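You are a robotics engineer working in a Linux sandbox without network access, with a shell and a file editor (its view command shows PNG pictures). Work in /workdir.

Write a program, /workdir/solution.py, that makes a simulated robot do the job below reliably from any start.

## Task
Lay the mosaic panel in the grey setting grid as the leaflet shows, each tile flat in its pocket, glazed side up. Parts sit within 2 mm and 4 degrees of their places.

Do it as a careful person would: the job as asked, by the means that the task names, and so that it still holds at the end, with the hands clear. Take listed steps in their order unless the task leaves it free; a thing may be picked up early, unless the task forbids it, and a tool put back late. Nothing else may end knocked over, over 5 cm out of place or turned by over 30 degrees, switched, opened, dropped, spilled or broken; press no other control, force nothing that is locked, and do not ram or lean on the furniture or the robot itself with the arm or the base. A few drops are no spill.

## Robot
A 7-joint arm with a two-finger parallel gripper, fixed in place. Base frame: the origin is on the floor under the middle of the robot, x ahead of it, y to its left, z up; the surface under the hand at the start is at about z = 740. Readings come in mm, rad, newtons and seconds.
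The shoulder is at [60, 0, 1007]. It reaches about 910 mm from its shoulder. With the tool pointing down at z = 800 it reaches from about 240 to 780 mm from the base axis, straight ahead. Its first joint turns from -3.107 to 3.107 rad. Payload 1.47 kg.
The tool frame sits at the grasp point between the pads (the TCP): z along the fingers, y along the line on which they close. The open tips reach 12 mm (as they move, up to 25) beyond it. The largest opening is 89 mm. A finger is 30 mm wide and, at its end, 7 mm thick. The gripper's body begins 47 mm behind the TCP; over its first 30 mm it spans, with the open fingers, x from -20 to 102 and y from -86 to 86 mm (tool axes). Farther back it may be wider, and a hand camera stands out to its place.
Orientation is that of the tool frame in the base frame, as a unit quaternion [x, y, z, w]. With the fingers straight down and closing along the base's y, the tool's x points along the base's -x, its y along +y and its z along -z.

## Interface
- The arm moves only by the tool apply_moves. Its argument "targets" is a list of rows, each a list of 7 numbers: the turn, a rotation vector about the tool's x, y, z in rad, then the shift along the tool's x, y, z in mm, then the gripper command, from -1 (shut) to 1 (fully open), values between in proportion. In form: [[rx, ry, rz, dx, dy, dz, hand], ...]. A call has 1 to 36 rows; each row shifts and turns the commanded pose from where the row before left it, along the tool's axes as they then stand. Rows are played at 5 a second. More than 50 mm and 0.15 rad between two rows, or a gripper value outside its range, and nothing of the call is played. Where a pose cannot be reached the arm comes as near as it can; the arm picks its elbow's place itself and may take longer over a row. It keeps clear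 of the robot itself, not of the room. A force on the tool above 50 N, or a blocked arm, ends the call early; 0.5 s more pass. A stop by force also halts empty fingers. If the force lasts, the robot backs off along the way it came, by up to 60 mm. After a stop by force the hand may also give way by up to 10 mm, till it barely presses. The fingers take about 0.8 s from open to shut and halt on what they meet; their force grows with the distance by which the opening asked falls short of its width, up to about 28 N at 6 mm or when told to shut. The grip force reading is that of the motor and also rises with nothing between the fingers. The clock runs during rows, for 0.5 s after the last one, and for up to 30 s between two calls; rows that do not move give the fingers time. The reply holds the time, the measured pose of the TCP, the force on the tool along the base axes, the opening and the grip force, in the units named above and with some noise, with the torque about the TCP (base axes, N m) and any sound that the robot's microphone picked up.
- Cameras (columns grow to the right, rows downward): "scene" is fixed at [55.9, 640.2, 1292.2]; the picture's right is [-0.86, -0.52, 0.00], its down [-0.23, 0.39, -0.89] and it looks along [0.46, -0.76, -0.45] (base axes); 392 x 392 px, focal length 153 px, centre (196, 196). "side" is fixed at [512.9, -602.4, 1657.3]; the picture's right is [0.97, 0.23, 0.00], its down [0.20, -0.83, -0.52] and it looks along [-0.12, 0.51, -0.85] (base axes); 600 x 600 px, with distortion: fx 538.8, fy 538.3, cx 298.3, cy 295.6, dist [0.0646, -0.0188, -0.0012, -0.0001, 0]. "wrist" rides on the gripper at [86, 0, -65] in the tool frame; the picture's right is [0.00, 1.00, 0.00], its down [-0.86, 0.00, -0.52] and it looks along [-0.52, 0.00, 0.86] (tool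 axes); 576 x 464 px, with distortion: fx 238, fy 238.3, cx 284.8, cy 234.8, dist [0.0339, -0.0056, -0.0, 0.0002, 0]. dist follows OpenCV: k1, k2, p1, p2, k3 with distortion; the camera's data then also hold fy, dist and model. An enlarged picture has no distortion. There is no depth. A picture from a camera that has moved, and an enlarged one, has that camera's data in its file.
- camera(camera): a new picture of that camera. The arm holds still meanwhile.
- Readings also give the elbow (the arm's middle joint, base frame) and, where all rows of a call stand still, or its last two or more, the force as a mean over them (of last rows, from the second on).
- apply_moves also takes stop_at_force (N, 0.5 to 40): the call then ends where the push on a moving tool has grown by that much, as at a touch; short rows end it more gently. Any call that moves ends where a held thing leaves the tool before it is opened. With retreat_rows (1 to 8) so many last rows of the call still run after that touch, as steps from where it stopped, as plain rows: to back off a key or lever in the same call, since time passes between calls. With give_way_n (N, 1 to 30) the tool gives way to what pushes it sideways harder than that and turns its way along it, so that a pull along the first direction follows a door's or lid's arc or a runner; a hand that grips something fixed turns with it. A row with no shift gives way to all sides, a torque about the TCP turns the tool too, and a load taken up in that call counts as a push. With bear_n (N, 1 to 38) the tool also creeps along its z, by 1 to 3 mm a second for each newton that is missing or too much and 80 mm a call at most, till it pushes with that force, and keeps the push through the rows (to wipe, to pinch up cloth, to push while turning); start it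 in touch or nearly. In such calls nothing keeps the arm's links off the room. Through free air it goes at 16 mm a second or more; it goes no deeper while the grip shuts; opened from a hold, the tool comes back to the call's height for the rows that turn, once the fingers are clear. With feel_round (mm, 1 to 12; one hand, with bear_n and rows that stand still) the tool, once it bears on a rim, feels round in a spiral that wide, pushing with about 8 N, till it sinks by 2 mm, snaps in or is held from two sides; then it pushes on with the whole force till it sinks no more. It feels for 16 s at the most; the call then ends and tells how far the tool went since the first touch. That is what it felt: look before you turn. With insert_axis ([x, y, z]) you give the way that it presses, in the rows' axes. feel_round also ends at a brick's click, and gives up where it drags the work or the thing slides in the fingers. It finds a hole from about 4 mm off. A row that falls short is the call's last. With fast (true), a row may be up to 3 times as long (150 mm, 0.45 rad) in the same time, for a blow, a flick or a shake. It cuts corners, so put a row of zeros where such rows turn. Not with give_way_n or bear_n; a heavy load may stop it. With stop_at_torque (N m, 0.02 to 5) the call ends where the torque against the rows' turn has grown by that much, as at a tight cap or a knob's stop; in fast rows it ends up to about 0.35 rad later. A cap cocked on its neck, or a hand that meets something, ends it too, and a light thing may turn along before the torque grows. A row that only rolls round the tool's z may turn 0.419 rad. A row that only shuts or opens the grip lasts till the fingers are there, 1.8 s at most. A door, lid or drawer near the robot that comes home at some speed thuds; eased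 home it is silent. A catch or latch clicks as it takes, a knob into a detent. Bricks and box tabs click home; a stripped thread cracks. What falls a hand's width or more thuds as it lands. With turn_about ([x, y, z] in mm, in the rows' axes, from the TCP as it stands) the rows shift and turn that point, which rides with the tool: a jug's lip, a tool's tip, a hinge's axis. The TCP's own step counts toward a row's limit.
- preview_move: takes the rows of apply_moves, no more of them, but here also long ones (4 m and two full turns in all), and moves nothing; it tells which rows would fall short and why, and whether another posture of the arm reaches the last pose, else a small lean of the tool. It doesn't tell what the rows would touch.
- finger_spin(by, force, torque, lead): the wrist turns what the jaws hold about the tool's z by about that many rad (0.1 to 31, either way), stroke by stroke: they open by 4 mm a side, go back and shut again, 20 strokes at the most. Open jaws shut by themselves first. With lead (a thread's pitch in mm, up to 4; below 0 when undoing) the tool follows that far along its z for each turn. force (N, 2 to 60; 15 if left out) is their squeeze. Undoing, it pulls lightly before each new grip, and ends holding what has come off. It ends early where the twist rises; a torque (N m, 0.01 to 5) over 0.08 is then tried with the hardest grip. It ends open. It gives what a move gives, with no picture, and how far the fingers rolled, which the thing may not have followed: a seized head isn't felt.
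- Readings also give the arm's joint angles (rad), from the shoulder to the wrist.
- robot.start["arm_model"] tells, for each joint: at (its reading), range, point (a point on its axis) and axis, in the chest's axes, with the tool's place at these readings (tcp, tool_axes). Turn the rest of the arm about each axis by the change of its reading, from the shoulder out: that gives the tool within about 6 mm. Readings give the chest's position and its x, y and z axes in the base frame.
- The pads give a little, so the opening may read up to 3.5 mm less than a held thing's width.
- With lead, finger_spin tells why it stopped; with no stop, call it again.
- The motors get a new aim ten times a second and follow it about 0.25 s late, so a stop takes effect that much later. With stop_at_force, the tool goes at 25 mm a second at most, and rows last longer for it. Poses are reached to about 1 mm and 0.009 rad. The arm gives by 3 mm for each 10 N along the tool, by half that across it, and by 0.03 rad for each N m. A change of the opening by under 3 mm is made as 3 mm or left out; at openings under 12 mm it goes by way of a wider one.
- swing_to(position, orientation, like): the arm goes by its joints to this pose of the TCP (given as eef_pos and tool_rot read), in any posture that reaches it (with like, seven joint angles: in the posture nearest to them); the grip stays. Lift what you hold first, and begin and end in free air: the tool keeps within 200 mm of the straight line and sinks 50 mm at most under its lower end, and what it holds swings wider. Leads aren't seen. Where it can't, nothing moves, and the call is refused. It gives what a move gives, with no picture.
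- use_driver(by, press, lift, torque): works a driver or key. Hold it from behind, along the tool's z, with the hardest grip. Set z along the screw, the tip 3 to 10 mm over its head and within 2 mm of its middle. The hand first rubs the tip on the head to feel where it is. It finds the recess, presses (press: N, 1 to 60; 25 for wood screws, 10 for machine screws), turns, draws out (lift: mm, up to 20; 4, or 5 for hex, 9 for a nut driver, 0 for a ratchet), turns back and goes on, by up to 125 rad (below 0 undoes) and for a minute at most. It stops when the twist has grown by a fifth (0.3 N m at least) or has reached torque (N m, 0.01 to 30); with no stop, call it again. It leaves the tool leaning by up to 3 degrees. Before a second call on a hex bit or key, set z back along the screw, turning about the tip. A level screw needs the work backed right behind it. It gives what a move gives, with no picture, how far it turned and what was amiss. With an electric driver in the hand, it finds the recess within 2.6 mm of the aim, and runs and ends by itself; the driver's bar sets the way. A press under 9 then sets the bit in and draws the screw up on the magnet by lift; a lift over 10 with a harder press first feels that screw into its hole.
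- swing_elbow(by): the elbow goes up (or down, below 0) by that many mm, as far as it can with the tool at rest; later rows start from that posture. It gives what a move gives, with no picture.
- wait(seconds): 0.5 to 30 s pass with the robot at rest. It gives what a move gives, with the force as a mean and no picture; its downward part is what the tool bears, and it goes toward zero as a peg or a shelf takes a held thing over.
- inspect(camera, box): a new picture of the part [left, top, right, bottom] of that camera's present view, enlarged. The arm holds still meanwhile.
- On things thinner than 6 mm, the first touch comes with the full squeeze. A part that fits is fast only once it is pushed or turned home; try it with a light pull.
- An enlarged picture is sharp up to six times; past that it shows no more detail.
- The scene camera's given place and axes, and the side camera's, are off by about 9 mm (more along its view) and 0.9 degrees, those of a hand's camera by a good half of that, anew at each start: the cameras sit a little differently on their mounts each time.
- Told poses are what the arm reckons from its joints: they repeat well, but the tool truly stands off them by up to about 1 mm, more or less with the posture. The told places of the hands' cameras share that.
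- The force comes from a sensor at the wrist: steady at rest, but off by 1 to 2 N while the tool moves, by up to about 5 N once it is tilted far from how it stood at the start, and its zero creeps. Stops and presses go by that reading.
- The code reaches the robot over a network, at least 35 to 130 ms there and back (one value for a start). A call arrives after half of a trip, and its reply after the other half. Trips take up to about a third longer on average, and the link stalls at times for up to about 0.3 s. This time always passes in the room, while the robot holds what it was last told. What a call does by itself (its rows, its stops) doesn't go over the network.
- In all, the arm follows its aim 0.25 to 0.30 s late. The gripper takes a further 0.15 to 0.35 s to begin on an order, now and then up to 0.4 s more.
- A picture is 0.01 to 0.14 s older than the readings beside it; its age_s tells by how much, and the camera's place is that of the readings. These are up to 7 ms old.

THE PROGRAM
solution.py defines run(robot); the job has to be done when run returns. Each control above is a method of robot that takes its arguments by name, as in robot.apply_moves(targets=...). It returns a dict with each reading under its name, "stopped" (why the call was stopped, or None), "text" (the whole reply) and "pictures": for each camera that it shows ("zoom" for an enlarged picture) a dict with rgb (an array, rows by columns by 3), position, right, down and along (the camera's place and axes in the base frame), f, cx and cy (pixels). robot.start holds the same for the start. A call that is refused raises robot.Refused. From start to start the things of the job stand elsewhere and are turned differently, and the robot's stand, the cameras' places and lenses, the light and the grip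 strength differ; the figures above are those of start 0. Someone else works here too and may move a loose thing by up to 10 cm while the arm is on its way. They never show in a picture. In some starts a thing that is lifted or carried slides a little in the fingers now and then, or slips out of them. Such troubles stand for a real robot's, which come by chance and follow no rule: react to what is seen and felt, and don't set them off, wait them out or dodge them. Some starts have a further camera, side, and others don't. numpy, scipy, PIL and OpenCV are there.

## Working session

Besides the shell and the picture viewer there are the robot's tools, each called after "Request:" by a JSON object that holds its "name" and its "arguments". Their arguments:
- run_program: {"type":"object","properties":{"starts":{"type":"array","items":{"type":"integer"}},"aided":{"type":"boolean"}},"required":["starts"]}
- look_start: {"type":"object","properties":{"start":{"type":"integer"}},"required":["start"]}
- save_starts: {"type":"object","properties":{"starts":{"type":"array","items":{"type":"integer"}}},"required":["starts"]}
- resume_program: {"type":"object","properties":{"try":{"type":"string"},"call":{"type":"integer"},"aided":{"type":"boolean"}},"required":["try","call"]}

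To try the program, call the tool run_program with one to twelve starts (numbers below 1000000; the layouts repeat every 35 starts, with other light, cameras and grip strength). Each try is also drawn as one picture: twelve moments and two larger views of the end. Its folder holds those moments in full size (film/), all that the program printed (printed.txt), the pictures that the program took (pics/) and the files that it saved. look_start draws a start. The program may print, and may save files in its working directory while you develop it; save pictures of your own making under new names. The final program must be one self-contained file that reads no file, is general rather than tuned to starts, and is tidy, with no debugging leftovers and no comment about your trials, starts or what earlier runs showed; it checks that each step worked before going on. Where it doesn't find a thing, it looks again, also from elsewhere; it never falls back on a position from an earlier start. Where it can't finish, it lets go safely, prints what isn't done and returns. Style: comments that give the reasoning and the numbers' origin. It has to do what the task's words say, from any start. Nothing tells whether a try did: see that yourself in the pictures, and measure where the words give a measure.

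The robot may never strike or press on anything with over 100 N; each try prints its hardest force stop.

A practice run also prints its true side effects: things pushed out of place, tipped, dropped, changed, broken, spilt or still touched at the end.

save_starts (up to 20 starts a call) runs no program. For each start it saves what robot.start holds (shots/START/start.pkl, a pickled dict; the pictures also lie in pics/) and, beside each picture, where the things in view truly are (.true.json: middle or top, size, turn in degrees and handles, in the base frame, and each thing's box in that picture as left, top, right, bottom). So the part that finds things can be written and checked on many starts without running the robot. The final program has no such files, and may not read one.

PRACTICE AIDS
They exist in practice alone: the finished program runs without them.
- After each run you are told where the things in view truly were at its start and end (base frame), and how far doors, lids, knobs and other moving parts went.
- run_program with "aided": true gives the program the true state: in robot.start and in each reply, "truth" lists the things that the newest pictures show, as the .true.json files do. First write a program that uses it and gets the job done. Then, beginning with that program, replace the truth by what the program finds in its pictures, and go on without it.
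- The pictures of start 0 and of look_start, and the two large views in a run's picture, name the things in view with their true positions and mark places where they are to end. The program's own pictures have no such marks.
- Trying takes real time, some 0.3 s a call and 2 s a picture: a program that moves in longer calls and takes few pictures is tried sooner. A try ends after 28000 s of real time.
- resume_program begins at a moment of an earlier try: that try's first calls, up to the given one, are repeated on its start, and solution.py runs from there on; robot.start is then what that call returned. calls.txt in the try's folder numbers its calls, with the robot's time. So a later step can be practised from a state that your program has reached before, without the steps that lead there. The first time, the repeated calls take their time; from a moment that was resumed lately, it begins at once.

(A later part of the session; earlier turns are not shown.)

```bash
cd /workdir; cat dev/p1_base.py dev/p3_arm.py
```

```text
"""Lay the mosaic panel in its setting grid, in the leaflet's order.

Only the wrist camera is used.  Its mount is calibrated on the grid's ribs, the
table is surveyed from above, and each tile is then looked at before the grasp,
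in the hand over its pocket, and once more after it has been let go.

The joints between laid tiles are 3 mm and a finger is 7 mm thick, so a tile is
pinched by its top 4 mm only and let go with the fingertips just over its
neighbours; the tapered ribs guide it down the rest of the way.  Tiles that are
out of reach or too near the plate are first slid clear under a fingertip.

Lengths are in mm, angles in rad, forces in N, all in the robot's base frame.
"""
import itertools
import math
from collections import Counter, namedtuple

import cv2
import numpy as np
from scipy.ndimage import gaussian_filter1d, maximum_filter, maximum_filter1d
from scipy.optimize import least_squares
from scipy.spatial.transform import Rotation

# ------------------------------------------------------------------ the work

# The leaflet's steps 2 to 6 (step 1 is the empty grid), as (colour, column, row,
# columns, rows) in its view from above: row 0 is the farthest from the robot.
STEPS = (
    (("green", 0, 0, 4, 1), ("white", 4, 0, 2, 1), ("green", 6, 0, 4, 1)),
    (("yellow", 0, 1, 1, 2), ("white", 1, 1, 2, 2), ("grey", 3, 1, 2, 1),
     ("blue", 5, 1, 2, 1), ("grey", 7, 1, 1, 2), ("blue", 8, 1, 2, 2)),
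    (("yellow", 3, 2, 2, 2), ("yellow", 5, 2, 2, 2)),
    (("blue", 0, 3, 2, 2), ("grey", 2, 3, 1, 2), ("blue", 3, 4, 2, 1),
     ("grey", 5, 4, 2, 1), ("white", 7, 3, 2, 2), ("yellow", 9, 3, 1, 2)),
    (("green", 0, 5, 4, 1), ("white", 4, 5, 2, 1), ("green", 6, 5, 4, 1)),
)
COLUMNS, ROWS = 10, 6

# Sizes of the parts, measured by touch and in close pictures.
TABLE_Z = 740.0
PITCH, JOINT, THICK = 26.0, 3.0, 12.0   # tiles are 23, 49 or 101 long
EDGE_RADIUS = 1.4                       # rounding of a tile's edges
PLATE_HALF = (143.0, 91.0, 6.0)         # the plate is as thick as a tile
RIB_HEIGHT = 4.5                        # ribs taper from 2 mm to 0.5 mm at the top
BOARD_WIDTH, BOARD_HEIGHT, BOARD_SLOPE = 434.0, 310.0, math.radians(60)   # the leaflet
TOP_Z = TABLE_Z + THICK                 # top of a loose tile, and floor of a pocket

# ------------------------------------------------------------------ the robot

SHOULDER = np.array([60.0, 0.0, 1007.0])
# From the arm model: shoulder to wrist is 649 when stretched (some is kept in hand),
# and the wrist lies 247 behind the TCP and 76 off the tool's axis.
ARM_LENGTH, WRIST_BACK, WRIST_ASIDE = 642.0, 247.0, 76.0
UPRIGHT_REACH = 700.0       # 649 + 76 from the shoulder's axis, less room to correct
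NEAREST_REACH = 190.0       # the tool points down from 240 off the base's axis
MAX_ROLL = 2.6              # the last joint ends 3.05 either side of "camera outward"
FULL_OPENING = 88.8
FINGER_HALF_WIDTH, FINGER_THICK = 15.0, 8.5     # 7 at the very end, thicker above
# How far the tips stand beyond the TCP at each opening, found by touching the table.
TIP_OPENINGS = (0.0, 24.0, 36.0, 49.0, 58.0, 70.0, 89.0)
TIP_LENGTHS = (24.4, 25.4, 24.7, 23.1, 21.4, 18.5, 12.3)

GRIP_DEPTH = 9.0            # just under the rib height: let go at the mouth of the pocket
LOOK_Z = 830.0              # TCP height of the empty hand: a tile shows clear of the fingers
CARRY_Z = 806.0             # a carried tile clears laid ones by 10, and has little to fall
TOUCH_FORCE = 3.0           # above the 1 to 2 N error of the moving sensor
BUMP_FORCE = 6.0            # ends a descent that should meet nothing

UP = np.array([0.0, 0.0, 1.0])
HAND_DOWN = np.diag([1.0, -1.0, -1.0])  # the tool's axes, fingers down and camera ahead


class Trouble(Exception):
    """Something without which the job can't go on."""


# ------------------------------------------------------------------ geometry

def wrap(angle, period=2 * math.pi):
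    return (angle + period / 2) % period - period / 2


def rot_z(angle):
    c, s = math.cos(angle), math.sin(angle)
    return np.array([[c, -s, 0.0], [s, c, 0.0], [0.0, 0.0, 1.0]])


def rot(vector):
    return Rotation.from_rotvec(vector).as_matrix()


def heading(angle):
    return np.array([math.cos(angle), math.sin(angle), 0.0])


def at_height(p, z):
    return np.array([p[0], p[1], z])


def gap(p, q):
    """Distance in plan."""
    return math.hypot(p[0] - q[0], p[1] - q[1])


def azimuth(p):
    return math.atan2(p[1] - SHOULDER[1], p[0] - SHOULDER[0])


def tip_length(opening):
    return float(np.interp(opening, TIP_OPENINGS, TIP_LENGTHS))


class Pose(namedtuple("Pose", "p yaw lean", defaults=(0.0,))):
    """A tool pose: yaw is the bearing of the camera's side, lean tips the fingers that way."""

    @classmethod
    def of(cls, p, axes):
        return cls(p, math.atan2(axes[0, 1], -axes[1, 1]), math.atan2(axes[2, 0], -axes[2, 2]))

    @property
    def axes(self):
        return rot_z(self.yaw) @ rot([0.0, -self.lean, 0.0]) @ HAND_DOWN

    @property
    def roll(self):
        """Yaw counted from straight outward, which is what the last joint has to supply."""
        return wrap(self.yaw - azimuth(self.p))

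    def at(self, z):
        return self._replace(p=at_height(self.p, z))

    def drawn_in(self):
        """Upright, and at a distance from the robot where it can turn and lean any way."""
        reach = np.clip(gap(self.p, SHOULDER), 280.0, 580.0)
        return Pose(at_height(SHOULDER + reach * heading(azimuth(self.p)), self.p[2]), self.yaw)

    def through(self, way, stride):
        """Poses along straight lines through the way's, never turning through the last joint's stop."""
        poses, last = [], self
        for goal in way:
            turn = azimuth(goal.p) + goal.roll - azimuth(last.p) - last.roll
            count = max(1, math.ceil(np.linalg.norm(goal.p - last.p) / stride),
                        math.ceil(math.hypot(turn, goal.lean - last.lean) / 0.13))    # rows turn 0.15 at most
            poses += [Pose(last.p + share * (goal.p - last.p), last.yaw + share * turn,
                           last.lean + share * (goal.lean - last.lean))
                      for share in np.arange(1, count + 1) / count]
            last = goal
        return poses

    def fingertip(self, opening=0.0):
        """The middle of the fingers' lowest edge."""
        edge = -FINGER_HALF_WIDTH * np.sign(self.lean)
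        return self.p + self.axes @ (edge, 0.0, tip_length(opening))

    @classmethod
    def touching(cls, point, yaw, lean):
        """The pose that has the shut fingers' lowest edge on a point."""
        return cls(point - cls(np.zeros(3), yaw, lean).fingertip(), yaw, lean)

    def within_arm_length(self):
        z = self.axes[:, 2]
        d = self.p - WRIST_BACK * z - SHOULDER
        return math.hypot(d @ z, np.linalg.norm(d - z * (d @ z)) - WRIST_ASIDE) < ARM_LENGTH


class Box:
    """A block with its middle p, axes R and half sizes."""

    def __init__(self, p, R, half):
        self.p, self.R, self.half = np.array(p, float), R, np.array(half, float)

    @property
    def yaw(self):
        return math.atan2(self.R[1, 0], self.R[0, 0])

    @property
    def tilt(self):
        return math.acos(min(1.0, abs(self.R[2, 2])))

    @property
    def top(self):
        return self.p[2] + self.half[2]

    def world(self, local):
        return np.asarray(local) @ self.R.T + self.p

    def local(self, world):
        return (np.asarray(world) - self.p) @ self.R

    def corners(self):
        return self.world(np.array(list(itertools.product((-1, 1), repeat=3))) * self.half)

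    def outline(self):
        """Points round the footprint, under 8 mm apart so that no tile fits between."""
        a, b = self.half[:2]
        xs, ys = np.linspace(-a, a, int(a / 4) + 2), np.linspace(-b, b, int(b / 4) + 2)
        return self.world([(x, s * b, 0) for x in xs for s in (-1, 1)]
                          + [(s * a, y, 0) for y in ys for s in (-1, 1)])

    def distance(self, points):
        """Signed distance in plan from the footprint."""
        d = np.abs(((points - self.p) @ rot_z(self.yaw))[..., :2]) - self.half[:2]
        return np.linalg.norm(np.maximum(d, 0), axis=-1) + np.minimum(d.max(-1), 0)

    def clearance(self, other):
        """Room between two footprints; below 0 where they overlap."""
        return min(self.distance(other.outline()).min(), other.distance(self.corners()).min(),
                   other.distance(self.p))

    def hides(self, eye, points):
        """Which points lie behind or in this block, seen from the eye."""
        origin, ray = self.local(eye), (points - eye) @ self.R + 1e-9
        a, b = (-self.half - origin) / ray, (self.half - origin) / ray
        enter, leave = np.minimum(a, b).max(-1), np.maximum(a, b).min(-1)
        return (enter < leave) & (enter < 1) & (leave > 0)


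class Tile(Box):
    """A tile, with its length along its own x."""

    def __init__(self, colour, size, p, R):
        super().__init__(p, R, (size[0] / 2, size[1] / 2, THICK / 2))
        self.colour, self.size = colour, tuple(size)
        self.shade = math.inf       # darkest it has looked: glare only ever brightens
        self.seen_in = None         # the newest view that showed it
        self.setbacks = 0

    @property
    def kind(self):
        return self.colour, self.size

    @property
    def spare(self):
        """Extra room that its grasp needs: after failures, a different grasp or place is wanted."""
        return min(4.0 * max(self.setbacks - 1, 0), 12.0)

    @property
    def symmetry(self):
        return math.pi / 2 if self.size[0] == self.size[1] else math.pi

    def placed(self, p, R=None):
        return Tile(self.colour, self.size, p, self.R if R is None else R)


class Pocket:
    def __init__(self, colour, column, row, columns, rows):
        self.colour, self.cells = colour, (column, row, columns, rows)
        self.size = (max(columns, rows) * PITCH - JOINT, min(columns, rows) * PITCH - JOINT)
        self.kind = (colour, self.size)
        self.middle = np.array([(column + columns / 2 - COLUMNS / 2) * PITCH,
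                                (ROWS / 2 - row - rows / 2) * PITCH, THICK / 2])
        self.turn = math.pi / 2 if rows > columns else 0.0

    def __str__(self):
        return "the %s %.0f x %.0f tile at column %d, row %d" % (
            self.colour, *self.size, self.cells[0] + 1, self.cells[1] + 1)

    def tile(self, grid):
        """The tile as it should end up."""
        return Tile(self.colour, self.size, grid.world(self.middle), rot_z(grid.yaw + self.turn))


POCKETS = [Pocket(*entry) for step in STEPS for entry in step]
SIZES = {p.colour: sorted({q.size for q in POCKETS if q.colour == p.colour}) for p in POCKETS}


def grid_at(x, y, z, yaw):
    """The plate, with its origin on the pockets' floor, x to the right and y away."""
    return Box((x, y, z), rot_z(yaw), PLATE_HALF)


def rib_pieces():
    """Middles (at the top) and normals of the ribs, cut into lengths of one pitch."""
    pieces = set()
    for pocket in POCKETS:
        column, row, columns, rows = pocket.cells
        pieces |= {(column + i + 0.5, r, 0, 1) for i in range(columns) for r in (row, row + rows)}
        pieces |= {(c, row + j + 0.5, 1, 0) for j in range(rows) for c in (column, column + columns)}
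    a = np.array(sorted(pieces))
    middles = np.c_[(a[:, 0] - COLUMNS / 2) * PITCH, (ROWS / 2 - a[:, 1]) * PITCH,
                    np.full(len(a), RIB_HEIGHT)]
    return middles, np.c_[a[:, 2:], np.zeros(len(a))]


RIB_MIDDLES, RIB_NORMALS = rib_pieces()


class Board:
    """The leaflet: a board that rises away from its lower edge, with a prop behind it."""

    def __init__(self, foot, yaw):
        self.foot, self.R = at_height(foot, TABLE_Z), rot_z(yaw)

    def corners(self):
        back, top = BOARD_HEIGHT * math.cos(BOARD_SLOPE), BOARD_HEIGHT * math.sin(BOARD_SLOPE)
        local = [(s * BOARD_WIDTH / 2, y, z) for s in (-1, 1) for y, z in ((0, 0), (back, top), (back, 0))]
        return np.array(local) @ self.R.T + self.foot

    def distance(self, points):
        """Distance from the board and all that lies behind it."""
        q = (points - self.foot) @ self.R
        d = np.stack([np.abs(q[..., 0]) - BOARD_WIDTH / 2,
                      q[..., 2] * math.cos(BOARD_SLOPE) - q[..., 1] * math.sin(BOARD_SLOPE),
                      q[..., 2] - BOARD_HEIGHT * math.sin(BOARD_SLOPE)], -1)
        return np.hypot(np.maximum(d[..., 0], 0), np.maximum(d[..., 1:].max(-1), 0)) \
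            + np.minimum(d.max(-1), 0)

    def hand_clearance(self, pose, opening):
        """Room round the hand, taken as balls (x, y, z, radius in the tool's frame)."""
        y = opening / 2
        balls = np.array([(0, s * (y + dy), z, r) for s in (-1, 1)
                          for dy, z, r in ((3, 15, 17), (10, -15, 22), (15, -55, 27))]
                         + [(0, 0, -z, 55) for z in (90, 140, 190, 240, 290)]
                         + [(-48, 0, -95, 32), (86, 0, -66, 26)], float)
        return (self.distance(balls[:, :3] @ pose.axes.T + pose.p) - balls[:, 3]).min()

    def in_front(self, pose):
        """The pose drawn back to where the hand (110 in radius) can turn freely."""
        depth = (pose.p - self.foot) @ self.R[:, 1] + 125.0
        return pose._replace(p=pose.p - max(depth, 0.0) * self.R[:, 1])



# ------------------------------------------------------------------ moving the arm

def plan_error(points, wanted):
    return float(np.linalg.norm((points - wanted)[:, :2], axis=1).max())


class Arm:
    """Moves the tool through poses and keeps the newest readings."""

    def __init__(self, robot):
        self.robot, self.mount = robot, np.zeros(6)
        self.height_error = 0.0         # by which the told height is too great
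        self.note(robot.start)
        self.opening = self.width       # as last asked for

    def note(self, reply, goal=None):
        self.p = np.array(reply["eef_pos"], float) - self.height_error * UP
        self.R = Rotation.from_quat(reply["tool_rot"]).as_matrix()
        self.pose = Pose.of(self.p, self.R)
        self.elbow, self.force = np.array(reply["elbow"], float), np.linalg.norm(reply["ft_force"])
        self.width, self.stopped = reply["width"], reply.get("stopped")
        self.arrived = goal is not None and not self.stopped and np.linalg.norm(self.p - goal.p) < 4
        # Rows count from the commanded pose, round which the true one scatters by about
        # 0.6 mm: trusting a reading by half follows drift without chasing the scatter.
        self.aim = self.p, self.R
        if self.arrived:
            turn = Rotation.from_matrix(self.R @ goal.axes.T).as_rotvec()
            self.aim = goal.p + (self.p - goal.p) / 2, rot(turn / 2) @ goal.axes

    def grip(self):
        return float(np.clip(2 * self.opening / FULL_OPENING - 1, -1, 1))

    def rows(self, poses):
        p, R = self.aim
        rows = []
        for pose in poses:
            turn = Rotation.from_matrix(R.T @ pose.axes).as_rotvec()
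            rows.append([*map(float, turn), *map(float, R.T @ (pose.p - p)), self.grip()])
            p, R = pose.p, pose.axes
        return rows

    def go(self, *way, stride=40.0, **options):
        """Straight lines through the poses; tells whether the last was reached."""
        poses = Pose.of(*self.aim).through(way, stride)
        for first in range(0, len(poses), 36):
            part = poses[first:first + 36]
            self.note(self.robot.apply_moves(targets=self.rows(part), **options), part[-1])
            if not self.arrived:
                break
        return self.arrived

    def can_go(self, *way):
        poses = Pose.of(*self.aim).through(way, 40.0)
        poses = poses[::-math.ceil(len(poses) / 36)][::-1]      # a preview takes longer rows
        return not self.robot.preview_move(targets=self.rows(poses)).get("would fall short")

    def raise_elbow(self):
        """Undoes the elbow's sideways drift, which would use up the last joint's range."""
        wrist = self.p - WRIST_BACK * self.R[:, 2]
        if abs((self.elbow - SHOULDER) @ heading(azimuth(wrist) + math.pi / 2)) > 70:
            try:
                self.note(self.robot.swing_elbow(by=300), Pose.of(*self.aim))
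            except self.robot.Refused:
                pass

    def swing(self, pose):
        """By the joints, into the elbow-up posture that has the last joint mid-range."""
        try:
            reply = self.robot.swing_to(
                position=[float(v) for v in pose.p],
                orientation=[float(v) for v in Rotation.from_matrix(pose.axes).as_quat()],
                like=[azimuth(pose.p), -0.2, 0.0, 1.7, 0.0, 1.3, -pose.roll])
        except self.robot.Refused:
            return False
        self.note(reply, pose)
        return self.arrived

    def settle(self, pose, points):
        """Lands on a pose again and again, till these points of the tool are within 0.5 mm.

        The motors ignore corrections under a millimetre, so each landing starts with a hop.
        """
        for attempt in range(8):
            if not self.arrived or self.force > BUMP_FORCE:
                break
            error = plan_error(points @ self.R.T + self.p, points @ pose.axes.T + pose.p)
            if max(error, 0.7 * abs(self.p[2] - pose.p[2])) < 0.5 + 0.06 * attempt:
                return True
            hop = pose.at(pose.p[2] + 3)
            self.go(hop, hop, pose)
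        return False

    def open_to(self, opening):
        self.opening = opening
        self.note(self.robot.apply_moves(targets=[[0.0] * 6 + [self.grip()]]), Pose.of(*self.aim))

    def touch(self, pose):
        """Lowers the shut fingers onto a top expected at a pose; gives how much higher it is, or None."""
        self.opening = 0.0
        z = pose.p[2]
        if self.go(pose.at(z + 12), stride=10.0):
            self.go(pose.at(z - 7), stride=1.2, stop_at_force=TOUCH_FORCE)     # 6 mm/s: a light touch
            if self.stopped:
                return self.p[2] - z
        return None

    def rub(self, *way, stride=6.0):
        """After a touch, draws the fingers through these poses, bearing down with 5 N."""
        here, down = Pose.of(*self.aim), [float(v) for v in self.R.T @ -UP]
        # Rows that stand still let the push build up, or the pads would slide over the tile.
        self.go(here, here, here, *(pose.at(here.p[2]) for pose in way), stride=stride, bear_n=5, insert_axis=down)

    def fingers(self):
        """The fingers as blocks that thicken toward the hand, for what they hide in a picture."""
        tip, inner = tip_length(self.width), self.width / 2
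        return [Box(self.p + self.R @ (0, side * (inner + thick / 2 + 0.3), tip - start - length / 2), self.R,
                    (FINGER_HALF_WIDTH + 1, thick / 2, length / 2 + 0.5))
                for side in (-1, 1) for start, length, thick in ((0, 13, 9), (13, 35, 18), (48, 40, 40))]

    def look(self, box=None):
        """A wrist picture, or an enlarged part of one."""
        if box is None:
            picture = self.robot.camera(camera="wrist")["pictures"]["wrist"]
        else:
            picture = self.robot.inspect(camera="wrist", box=list(box))["pictures"]["zoom"]
        return View(picture, self.mount, self.fingers())
```

```bash
cd /workdir; sed -n 1,330p dev/p4_job.py
```

```text
# ------------------------------------------------------------------ the job

# A way to take a tile: the pose, the tile's extent along the tool's x and between
# the fingers, and how far these stand open beforehand.
Grasp = namedtuple("Grasp", "pose along across opening")

# Parts of the wrist picture that hold the ribs in view, a held tile, and the whole panel.
RIB_BOX, HELD_BOX, PANEL_BOX = (170, 90, 400, 275), (130, 135, 440, 395), (130, 10, 440, 330)

HIGH_Z = 1060.0     # the whole hand passes over the leaflet's top at 1008
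# Where the table is surveyed from, as (right, ahead of the grid, turn, lean).  The first
# three look away from the robot, where the glaze glares least; the rest see past the
# leaflet's ends and from other sides.
LOOKOUTS = ((-260, -110, 0.0, 0.7), (0, -60, 0.0, 0.55), (260, -110, 0.0, 0.7),
            (380, 90, 0.0, 0.6), (330, -60, -1.4, 0.4), (0, -60, -1.4, 0.4),
            (0, -60, 1.4, 0.4), (-330, -60, 1.4, 0.4), (-380, 90, 0.0, 0.6))


class Job:
    def __init__(self, robot):
        self.arm = Arm(robot)
        self.grid = self.board = self.neutral = None
        self.loose = []         # tiles on the table
        self.laid = {}          # pocket: the tile seated in it
        self.table = []         # points known to lie on the table
        self.missed = Counter()     # kinds of tile that a whole survey didn't turn up

    # -------------------------------------------------------------- getting about

    def room(self, poses, opening):
        """The hand's least distance from the leaflet, or -1 where the arm is too short."""
        if not all(pose.within_arm_length() for pose in poses):
            return -1.0
        if self.board is None:
            return math.inf
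        return min(self.board.hand_clearance(pose, opening) for pose in poses)

    def travel(self, goal, opening=None, stride=40.0):
        """Through free air to a pose, if need be by way of the space in front of the leaflet."""
        self.arm.raise_elbow()
        arm, start = self.arm, self.arm.pose
        opening = arm.opening if opening is None else opening
        ways = [[goal]]
        if self.board is not None:
            leave, enter = self.board.in_front(start), self.board.in_front(goal)
            ways += [[leave, goal], [enter, goal], [leave, enter, goal],
                     [leave, leave.drawn_in(), enter.drawn_in(), enter, goal]]
        widest = max(opening, arm.opening)
        wanted = min(15.0, self.room([start, goal], widest) - 2)
        for way in ways:
            if self.room(start.through(way, 15.0), widest) >= max(wanted, 0) and arm.can_go(*way):
                arm.opening = opening
                return arm.go(*way, stride=stride)
        return False

    def approach(self, goal, opening):
        """Travels with an empty hand; where the arm's posture is in the way, again from a fresh one."""
        if self.travel(goal, opening):
            return True
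        # A swing may sink by 50 and stray by 200, so it is made well above the leaflet.
        here, there = (Pose(at_height(SHOULDER + 430 * heading(azimuth(pose.p)), HIGH_Z + 70), pose.yaw)
                       for pose in (self.arm.pose, goal))
        return self.travel(here) and self.arm.swing(there) and self.travel(goal, opening)

    def rise(self, z=LOOK_Z):
        return self.arm.go(self.arm.pose.at(max(z, self.arm.p[2])))

    def over_grid(self, right, ahead, z, turn=0.0, lean=0.0):
        """A pose above the grid; with no turn the camera is on the far side."""
        return Pose(at_height(self.grid.world((right, ahead, 0)), z), self.grid.yaw + math.pi / 2 + turn, lean)

    def look_down_on(self, point, turn):
        """Brings the camera 230 above a point, or as near as may be, with the fingers out of its way."""
        yaw = azimuth(point) + turn
        pose = Pose(at_height(point - 63 * heading(yaw), 900.0), yaw).drawn_in()
        if self.room([pose], FULL_OPENING) < 30:
            pose = self.board.in_front(pose)
        beyond = (point - pose.p) @ heading(yaw) - 63
        return self.travel(pose._replace(lean=min(0.3 + math.atan2(beyond, 230), 0.9)), FULL_OPENING)

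    # -------------------------------------------------------------- learning the table

    def find_grid(self):
        arm = self.arm
        self.rise(HIGH_Z + 70)
        # The work is somewhere ahead, and on the side where the hand starts.
        bearing = azimuth(arm.p) / 2
        for swing in (0.0, 0.5, -0.5, 1.0, -1.0, 1.6, -1.6):
            if arm.swing(Pose(at_height(SHOULDER + 480 * heading(bearing + swing), HIGH_Z + 70),
                              bearing + swing, 0.35)):
                found = find_plate(arm.look())
                if found:
                    self.grid, self.neutral = found
                    return
        raise Trouble("the setting grid wasn't found")

    def find_leaflet(self):
        views = []
        for right in (0, -200, 200):
            if self.travel(self.over_grid(right, 0, HIGH_Z, lean=0.4)):
                views.append(self.arm.look())
                self.board = find_board(views, self.grid, self.neutral)
                if self.board:
                    return views
        raise Trouble("the leaflet wasn't found, so the hand can't be kept clear of it")

    def calibrate_camera(self):
        """Turning the hand parts the mount's shift from the grid's place; height shows its tilt."""
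        for shift in (0, 26, -26):
            views = []
            for turn, height, ahead in ((0, 100, -20), (1.57, 100, -20), (1.57, 50, -40),
                                        (-1.57, 50, 30), (-1.57, 100, -20)):
                if self.travel(self.over_grid(shift, ahead, TOP_Z + height, turn), FULL_OPENING):
                    views.append(self.arm.look(RIB_BOX))
            found = calibrate(views, self.grid) if len(views) > 3 else None
            if found:
                self.arm.mount, self.grid = found
                return
        raise Trouble("the grid's ribs weren't made out")

    def calibrate_height(self):
        """Touches the floor of a square pocket: the told height may be over a millimetre out."""
        pocket = next(pocket for pocket in POCKETS if pocket.cells[2:] == (2, 2) and abs(pocket.middle[0]) < 30)
        pose = self.over_grid(*pocket.middle[:2], TOP_Z + tip_length(0.0))
        for attempt in range(3):
            error = self.arm.touch(pose) if self.travel(pose.at(LOOK_Z), 0.0) else None
            self.rise()
            if error is not None and abs(error) < 4:
                self.arm.height_error = error
                return
        raise Trouble("the pockets' floor wasn't felt where it should be")

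    def observe(self):
        """Takes a picture and brings the list of loose tiles up to date with it."""
        view = self.arm.look()
        for new in find_tiles(view, self.grid, self.board, self.neutral, self.loose):
            covered = [tile for tile in self.loose if tile.clearance(new) < -4]
            same = [tile for tile in covered if tile.size == new.size and gap(tile.p, new.p) < 12]
            if same:
                same[0].p, same[0].R = new.p, new.R
                if new.shade < same[0].shade:
                    same[0].colour, same[0].shade = new.colour, new.shade
                new = same[0]
            self.loose = [tile for tile in self.loose if tile not in covered] + [new]
            new.seen_in = view
            if new.colour:
                self.table += list(new.corners()[:, :2])
        self.loose = [tile for tile in self.loose
                      if tile.seen_in is view or not looks_bare(view, tile, self.neutral)]
        return view

    def confirm(self, tile, from_here=True):
        """Whether the tile is still there, seen from here or from higher up; forgets it if not."""
        if from_here and self.observe() is tile.seen_in:
            return True
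        for turn in (0.0, 1.0, -1.0):       # the glare differs from side to side
            if tile in self.loose and self.look_down_on(tile.p, turn) and self.observe() is tile.seen_in:
                return True
        self.loose = self.others(tile)
        return False

    def others(self, tile):
        return [other for other in self.loose if other is not tile]

    def lacking(self):
        """Kinds of tile of which fewer are known than there are pockets left for."""
        wanted = Counter(pocket.kind for pocket in POCKETS if pocket not in self.laid)
        return wanted - Counter(tile.kind for tile in self.loose)

    def survey(self, least=1):
        for number, (right, ahead, turn, lean) in enumerate(LOOKOUTS):
            if number >= least and not self.lacking():
                return
            if self.travel(self.over_grid(right, ahead, HIGH_Z, turn, lean), FULL_OPENING):
                self.observe()
        self.missed = self.lacking()

    def on_table(self, points):
        """The table is convex, so it holds all that lies between the things seen on it."""
        hull = cv2.convexHull(np.array(self.table, np.float32))
        return all(cv2.pointPolygonTest(hull, (float(p[0]), float(p[1])), True) > 3 for p in points)

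    # -------------------------------------------------------------- taking a tile

    def plan_grasp(self, tile, others, bite=GRIP_DEPTH, spare=0.0):
        """The best grasp whose tips get so far down the tile's sides, with so much room to spare."""
        near = [(box, box.top) for box in (*others, *self.laid.values()) if box.distance(tile.p) < 70]
        near.append((self.grid, TOP_Z + RIB_HEIGHT))
        options = []
        for quarter in range(4):
            along, across = tile.size[::-1] if quarter % 2 else tile.size
            yaw = tile.yaw + quarter * math.pi / 2
            # Off the middle, the pads must still span the tile's centre of weight.
            for shift, margin in itertools.product((0, 6, -6, 11, -11), (6.0, 4.0, 2.5)):
                pose = Pose(tile.p + shift * heading(yaw), yaw)
                if (across + 2 * margin < FULL_OPENING and abs(pose.roll) < MAX_ROLL
                        and NEAREST_REACH + 3 * spare < gap(pose.p, SHOULDER) < UPRIGHT_REACH - 3 * spare):
                    cost = 6 - margin + abs(shift) / 4 + abs(pose.roll) + 2 * (across > along)
                    options.append((cost, Grasp(pose, along, across, across + 2 * margin)))
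        for _, grasp in sorted(options, key=lambda option: option[0]):
            # What the fingers sweep, and 2 mm more for the errors of the picture and the arm.
            pose, sweep = grasp.pose, (grasp.opening - grasp.across) / 2 + FINGER_THICK
            aside = heading(pose.yaw + math.pi / 2)
            jaws = [Box(pose.p + side * aside * (grasp.across + sweep) / 2, rot_z(pose.yaw),
                        (FINGER_HALF_WIDTH, sweep / 2, 0)) for side in (-1, 1)]
            floor = max((top for box, top in near if min(jaw.clearance(box) for jaw in jaws) < 2 + spare),
                        default=TABLE_Z)
            lower_side = tile.top - abs(tile.R[:, 2] @ aside) * grasp.across / 2
            if lower_side - floor - 1 >= bite:
                pose = pose.at(max(tile.top - GRIP_DEPTH, floor + 1) + tip_length(grasp.across))
                if self.room([pose, pose.at(LOOK_Z)], grasp.opening) > 10 + 2 * spare:
                    return grasp._replace(pose=pose)
        return None

    def free_places(self, tile):
        """Places to which the tile can be slid in a straight line and then taken, the best first."""
        others, places = self.others(tile), []
        from_plate = min(3.0, self.grid.clearance(tile) - 0.5)
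        from_board = min(10.0, self.board.distance(tile.outline()).min() - 0.5)
        for bearing in np.arange(24) * math.pi / 12:
            cost = 0.0
            for distance in range(8, 320, 8):
                moved = tile.placed(tile.p + distance * heading(bearing))
                if (self.grid.clearance(moved) < from_plate or not self.on_table([moved.p])
                        or self.board.distance(moved.outline()).min() < from_board):
                    break
                # Other tiles would only be pushed along, but might jam against the plate.
                cost += 8 + 100 * sum(other.clearance(moved) < 2 for other in others if gap(other.p, moved.p) < 110)
                if self.plan_grasp(moved, others, spare=tile.spare + 5):
                    places.append((cost, moved.p))
                    break
        return [place for _, place in sorted(places, key=lambda entry: entry[0])]

    def plan_slide(self, tile):
        """First and last pose of the shut fingers that slide the tile to where it can be taken."""
        # Leaning gains reach, and even 0.25 lifts all but one edge of the fingers over the ribs.
        # Leaning from the side and pressing off the middle keep the hand from the leaflet's ends.
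        starts = []
        offsets = [{0, half - 11, 11 - half} if half > 20 else {0} for half in tile.half[:2]]
        for x, y, lean, roll in itertools.product(*offsets, (-0.25, 0.25, 0.45, 0.65, 0.85), np.arange(-1.4, 1.5, 0.2)):
            start = Pose.touching(tile.world((x, y, THICK / 2)), azimuth(tile.p) + roll, lean)
            room = self.room([start, start.at(LOOK_Z)], 0.0)
            if room > 5:
                starts.append((max(30 - room, 0) + 5 * abs(lean - 0.25) + 2 * abs(roll) + math.hypot(x, y) / 5,
                               min(room, 20) - 3, start))
        starts.sort(key=lambda entry: entry[0])
        for place, (_, room, start) in itertools.product(self.free_places(tile), starts[:60]):
            end = start._replace(p=start.p + place - tile.p)
            way = start.through([start, end, end.at(LOOK_Z)], 20.0)
            wrists = [pose.p - WRIST_BACK * pose.axes[:, 2] for pose in (start, end)]
            if min(gap(wrist, SHOULDER) for wrist in wrists) > NEAREST_REACH and self.room(way, 0.0) > room:
                return start, end
        return None

    def slide(self, tile):
        """Slides a tile clear: the rubber pads drag on it harder than the table does."""
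        arm = self.arm
        plan = self.plan_slide(tile) if self.confirm(tile, from_here=False) else None
        if plan is None or not self.approach(plan[0].at(LOOK_Z), 0.0):
            return False
        start, end = plan
        touched = arm.touch(start) is not None
        if touched:
            arm.rub(end)
            tile.p = tile.p + at_height(arm.p - start.p, 0)
        self.rise()
        return touched

    def holds(self, width):
        return width - 3.5 < self.arm.width < width + 1.5       # the pads give by up to 3.5

    def grip(self, grasp, height):
        """From above a grasp: down, shut and up to this height; gives the pose it shut in, or None."""
        arm = self.arm
        arm.opening = grasp.opening
        if arm.go(grasp.pose.at(grasp.pose.p[2] + GRIP_DEPTH + 10), stride=15.0):
            arm.go(grasp.pose, stride=5.0, stop_at_force=BUMP_FORCE)
        # Stopped a little short, the tips stand on whatever is beside the tile.
        if np.linalg.norm(arm.p - grasp.pose.p) < 4:
            arm.open_to(0.0)
            shut_in = arm.pose
            if self.holds(grasp.across) and arm.go(shut_in.at(height), stride=15.0) and self.holds(grasp.across):
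                return shut_in
            arm.open_to(grasp.opening)
        self.rise()
        return None

    def pick(self, tile, grasp):
        """Looks at the tile from close by and lifts it; gives it as held, in the tool's frame."""
        arm = self.arm
        if not (self.approach(grasp.pose.at(LOOK_Z), grasp.opening) and self.confirm(tile)):
            return None
        grasp = self.plan_grasp(tile, self.others(tile), spare=tile.spare)
        if grasp is None:
            return None
        if gap(grasp.pose.p, arm.p) > 15 or abs(wrap(grasp.pose.yaw - arm.pose.yaw)) > 0.3:
            if not self.approach(grasp.pose.at(LOOK_Z), grasp.opening):
                return None
        pose = self.grip(grasp, CARRY_Z)
        if pose is None:
            return None
        self.loose.remove(tile)
        middle = (tile.p - pose.p) @ pose.axes * (1, 0, 1)      # the pads centre it
        return Tile(tile.colour, (grasp.along, grasp.across), middle, HAND_DOWN)

    # -------------------------------------------------------------- laying a tile

    def release_pose(self, held, target):
        """The pose that has the held tile level over its pocket, as low as the fingertips allow."""
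        poses = []
        for quarter in range(4):
            if held.size == (target.size[::-1] if quarter % 2 else target.size):
                level = Pose.of(target.p, rot_z(target.yaw + quarter * math.pi / 2) @ held.R.T)
                pose = level._replace(p=target.p - level.axes @ held.p)
                # The tips stay 0.8 over the laid tiles, the tile 1 over the pocket's floor.
                tips = pose.fingertip(held.size[1])[2]
                poses.append(pose.at(pose.p[2] + max(target.top + 0.8 - tips, 1.0)))
        poses = [pose for pose in poses if abs(pose.roll) < MAX_ROLL]
        return min(poses, key=lambda pose: abs(pose.roll - self.arm.pose.roll)
                   + 10 * (self.room([pose, pose.at(LOOK_Z)], held.size[1] + 5) < 10))

    def check_hold(self, view, held):
        """The held tile in the tool's frame: as it was, unless the view shows that it has slid."""
        arm = self.arm
        guess = held.placed(arm.p + arm.R @ held.p, arm.R @ held.R)
        tile, share = fit_tile([view], guess, {}, (0.5, 0.3, 0.2, 0.003, 0.003, 0.003))
        if share < 0.85:
            # The pads fix all but a slide along and down them and a tilt between them.
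```

```bash
cd /workdir; sed -n 331,800p dev/p4_job.py
```

```text
            free, free_share = fit_tile([view], guess, {0: (10, 0.5), 2: (6, 0.5), 4: (0.2, 0.02)},
                                        (4, 0.3, 2.0, 0.003, 0.03, 0.003))
            if free_share > share + 0.08:
                tile = free
        return held.placed((tile.p - arm.p) @ arm.R, arm.R.T @ tile.R)

    def place(self, pocket, held):
        """Carries the tile to its pocket and lets it go there; False if it didn't get there."""
        arm, width = self.arm, held.size[1]
        pose = self.release_pose(held, pocket.tile(self.grid))
        if not self.travel(pose.at(CARRY_Z), stride=30.0):
            return False
        arm.go(pose, stride=5.0, stop_at_force=BUMP_FORCE)
        for attempt in range(4):
            if not self.holds(width):
                return False
            view = arm.look(HELD_BOX)
            held = self.check_hold(view, held)
            tile = held.placed(arm.p + arm.R @ held.p, arm.R @ held.R)
            pose = self.release_pose(held, pocket.tile(refit_grid(view, self.grid, [tile, *self.laid.values()])))
            near = arm.arrived and np.linalg.norm(pose.p - arm.p) < 2.5
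            if not near:
                clear = max(arm.p[2], pose.p[2]) + 4
                arm.go(arm.pose.at(clear), pose.at(clear), pose.at(clear))
                arm.go(pose, stride=2.0, stop_at_force=BUMP_FORCE)
            if arm.settle(pose, held.corners()) and near:
                break
        if not self.holds(width):
            return False
        # Barely open, the pads guide the tile down to the ribs; opened wide they would let it veer.
        arm.open_to(width + 1.2)
        arm.open_to(width + 5)
        self.rise(pose.p[2] + 12)
        return True

    def fingers_on(self, tile):
        """The pose that has the shut fingers lengthwise on the middle of a tile's top."""
        yaw = self.arm.pose.yaw + wrap(tile.yaw - self.arm.pose.yaw, tile.symmetry)
        if abs(wrap(yaw - azimuth(tile.p))) > MAX_ROLL:
            yaw += math.pi
        return Pose.touching(tile.p + UP * THICK / 2, yaw, 0.0)

    def seat(self, pocket):
        """Feels whether the tile lies flat in its pocket, and works it in if it doesn't."""
        arm, target = self.arm, pocket.tile(self.grid)
        pose = self.fingers_on(target)
        for radius, way_round in ((4, 1), (6, -1), (8, 1), (6, -1), (0, 0)):
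            # A touch repeats to 0.3, and with one edge on a rib a tile is 2.5 proud under the fingers.
            proud = arm.touch(pose)
            if proud is not None and abs(proud) < 1.0:
                self.laid[pocket] = target
            if pocket in self.laid or proud is None or not 0 < proud < 8 or radius == 0:
                break
            # Rubbed round in circles and twisted to and fro, it finds the place where it drops in.
            arm.rub(*(Pose(pose.p + radius * min(a / 1.5, 1) * heading(pose.yaw + way_round * a),
                           pose.yaw + 0.02 * radius * math.sin(1.5 * a)) for a in np.arange(1, 27) * 0.5), pose)
        self.rise()
        return pocket in self.laid

    # -------------------------------------------------------------- after a slip

    def put_aside(self, grasp):
        """Sets the held tile down on the nearest free spot of the table."""
        arm = self.arm
        spots = plan_points(at_height(self.grid.p, TABLE_Z + THICK / 2), self.grid.yaw,
                            np.arange(-400, 401, 20), np.arange(-160, 161, 20)).reshape(-1, 3)
        for room, spot, roll in itertools.product((22, 12), sorted(spots, key=lambda p: gap(p, arm.p)), (0, 1.57)):
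            pose = Pose(spot + UP * (THICK / 2 - GRIP_DEPTH + tip_length(grasp.across)),
                        self.grid.yaw + math.pi / 2 + math.copysign(roll, arm.pose.roll))
            tile = Tile(None, (grasp.along, grasp.across), spot, rot_z(pose.yaw))
            if (all(box.distance(spot) > room and tile.clearance(box) > room for box in (self.grid, *self.loose))
                    and self.on_table(tile.corners()) and self.room([pose], grasp.opening) > 20
                    and NEAREST_REACH + 30 < gap(spot, SHOULDER) < UPRIGHT_REACH - 30):
                if self.travel(pose.at(arm.p[2]), stride=30.0):
                    arm.go(pose.at(pose.p[2] - 2), stride=4.0, stop_at_force=TOUCH_FORCE + 1)
                break
        arm.open_to(grasp.across + 8)
        self.rise()

    def push_home(self, pocket, tile):
        """Rubs a tile that lies on the ribs toward its pocket."""
        start, target = self.fingers_on(tile), pocket.tile(self.grid)
        if self.approach(start.at(LOOK_Z), 0.0) and self.arm.touch(start) is not None:
            way = at_height(target.p - tile.p, 0)
            self.arm.rub(Pose(start.p + way * min(1.0, 40 / (np.linalg.norm(way) + 0.1)),
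                              start.yaw + np.clip(wrap(target.yaw - tile.yaw, tile.symmetry), -0.4, 0.4)), stride=3.0)
        self.rise()

    def recover(self, pocket):
        """Sees to the pocket's tile, last known below the hand, till it is seated or flat on the table."""
        arm, place = self.arm, self.arm.p
        for attempt in range(9):
            self.rise()
            if not self.look_down_on(place, (1.5, -1.5, 0.0)[attempt % 3]):
                continue
            view = self.observe()
            if pocket.kind not in self.lacking():
                return
            tile = find_stray(view, pocket.kind, place, [*self.loose, *self.laid.values()], self.neutral)
            if tile is None:
                continue
            place, target = tile.p, pocket.tile(self.grid)
            at_pocket = gap(tile.p, target.p) < 8 and abs(wrap(tile.yaw - target.yaw, tile.symmetry)) < 0.15
            grasp = next(filter(None, (self.plan_grasp(tile, self.loose, bite) for bite in (8, 5, 2))), None)
            if grasp is None or (at_pocket and attempt < 2):
                self.push_home(pocket, tile)
                if gap(arm.p, target.p) < 8 and self.seat(pocket):
                    return
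            elif self.approach(grasp.pose.at(LOOK_Z), grasp.opening) and self.grip(grasp, CARRY_Z + 12):
                self.put_aside(grasp)
                place = arm.p
        raise Trouble("a tile slipped from the fingers and couldn't be retrieved")

    # -------------------------------------------------------------- the whole panel

    def lay(self, pocket):
        """Fetches a tile for the pocket and lays it, with a few tries."""
        for attempt in range(7):
            # With a tile unaccounted for, another may have been taken for the wrong colour.
            if self.lacking() - self.missed:
                self.survey()
            grasps = {tile: self.plan_grasp(tile, self.others(tile), spare=tile.spare)
                      for tile in self.loose if tile.kind == pocket.kind}
            if not grasps:
                self.missed.clear()
                return
            # A tile that can be taken as it lies goes first: that makes room for the others.
            tile = min(grasps, key=lambda t: (t.setbacks + 1.5 * (grasps[t] is None), gap(t.p, self.arm.p)))
            if grasps[tile] is None:
                tile.setbacks += not self.slide(tile)
                continue
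            held = self.pick(tile, grasps[tile])
            if held is None:
                tile.setbacks += 1
                continue
            if not (self.place(pocket, held) and self.seat(pocket)):
                if self.holds(held.size[1]) and self.arm.opening == 0:
                    self.rise(CARRY_Z + 12)
                    self.put_aside(Grasp(None, *held.size, held.size[1] + 8))
                self.recover(pocket)
            if pocket in self.laid:
                return

    def check_panel(self):
        """Looks at the panel from both ends and feels any tile that doesn't show glazed in its place."""
        doubtful = set(self.laid)
        for turn in (1.57, -1.57):
            if self.approach(self.over_grid(63 * np.sign(turn), 0, 900, turn, lean=0.3), FULL_OPENING):
                view = self.arm.look(PANEL_BOX)
                doubtful -= {pocket for pocket in doubtful if self.shows_laid(view, pocket)}
        for pocket in sorted(doubtful, key=POCKETS.index):
            if self.approach(self.fingers_on(self.laid[pocket]).at(LOOK_Z), 0.0):
                del self.laid[pocket]
                self.seat(pocket)

    def shows_laid(self, view, pocket):
        target = self.laid[pocket]
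        tile, share = fit_tile([view], target, {0: (5, 0.5), 1: (5, 0.5), 5: (0.09, 0.03)},
                               (3, 3, 1.5, 0.05, 0.05, 0.04),
                               [tile for tile in self.laid.values() if tile is not target], sunk=True)
        # On a rib a tile stands 2.2 higher in its middle and at least 1.3 to one side.
        return (share > 0.7 and np.linalg.norm(tile.p - target.p) < 1.7 and tile.tilt < 0.04
                and read_glaze(view, target, self.neutral)[0] == pocket.colour)

    def lay_steps(self):
        """The leaflet's steps in their order; within a step, a tile that gives trouble may wait."""
        for number, step in enumerate(STEPS):
            pockets = [pocket for pocket in POCKETS if (pocket.colour, *pocket.cells) in step]
            for pocket in pockets * 3:
                if pocket not in self.laid:
                    self.lay(pocket)
            if not all(pocket in self.laid for pocket in pockets):
                raise Trouble("step %d of the leaflet couldn't be finished" % (number + 2))

    def work(self):
        self.find_grid()
        views = self.find_leaflet()
        self.calibrate_camera()
        self.calibrate_height()
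        for view in views:
            view.set_mount(self.arm.mount)
        self.board = find_board(views, self.grid, self.neutral) or self.board
        self.table += list(self.grid.corners()[:, :2]) + list(self.board.corners()[:, :2])
        self.survey(least=3)
        for attempt in range(3):
            self.lay_steps()
            self.check_panel()
            if len(self.laid) == len(POCKETS):
                return

    def withdraw(self):
        """Sets down whatever is held and takes the open hand up, clear of the work."""
        arm = self.arm
        if arm.opening == 0 and arm.width > 10:
            self.put_aside(Grasp(None, 2 * PITCH, arm.width, arm.width + 8))
        self.rise(900.0)
        arm.open_to(FULL_OPENING)


def run(robot):
    job = Job(robot)
    for stage in (job.work, job.withdraw):
        try:
            stage()
        except (Trouble, robot.Refused) as trouble:
            print("Stopped:", trouble)
    missing = [str(pocket) for pocket in POCKETS if pocket not in job.laid]
    print("Not laid: " + "; ".join(missing) if missing else "All %d tiles lie flat in their pockets." % len(POCKETS))
```

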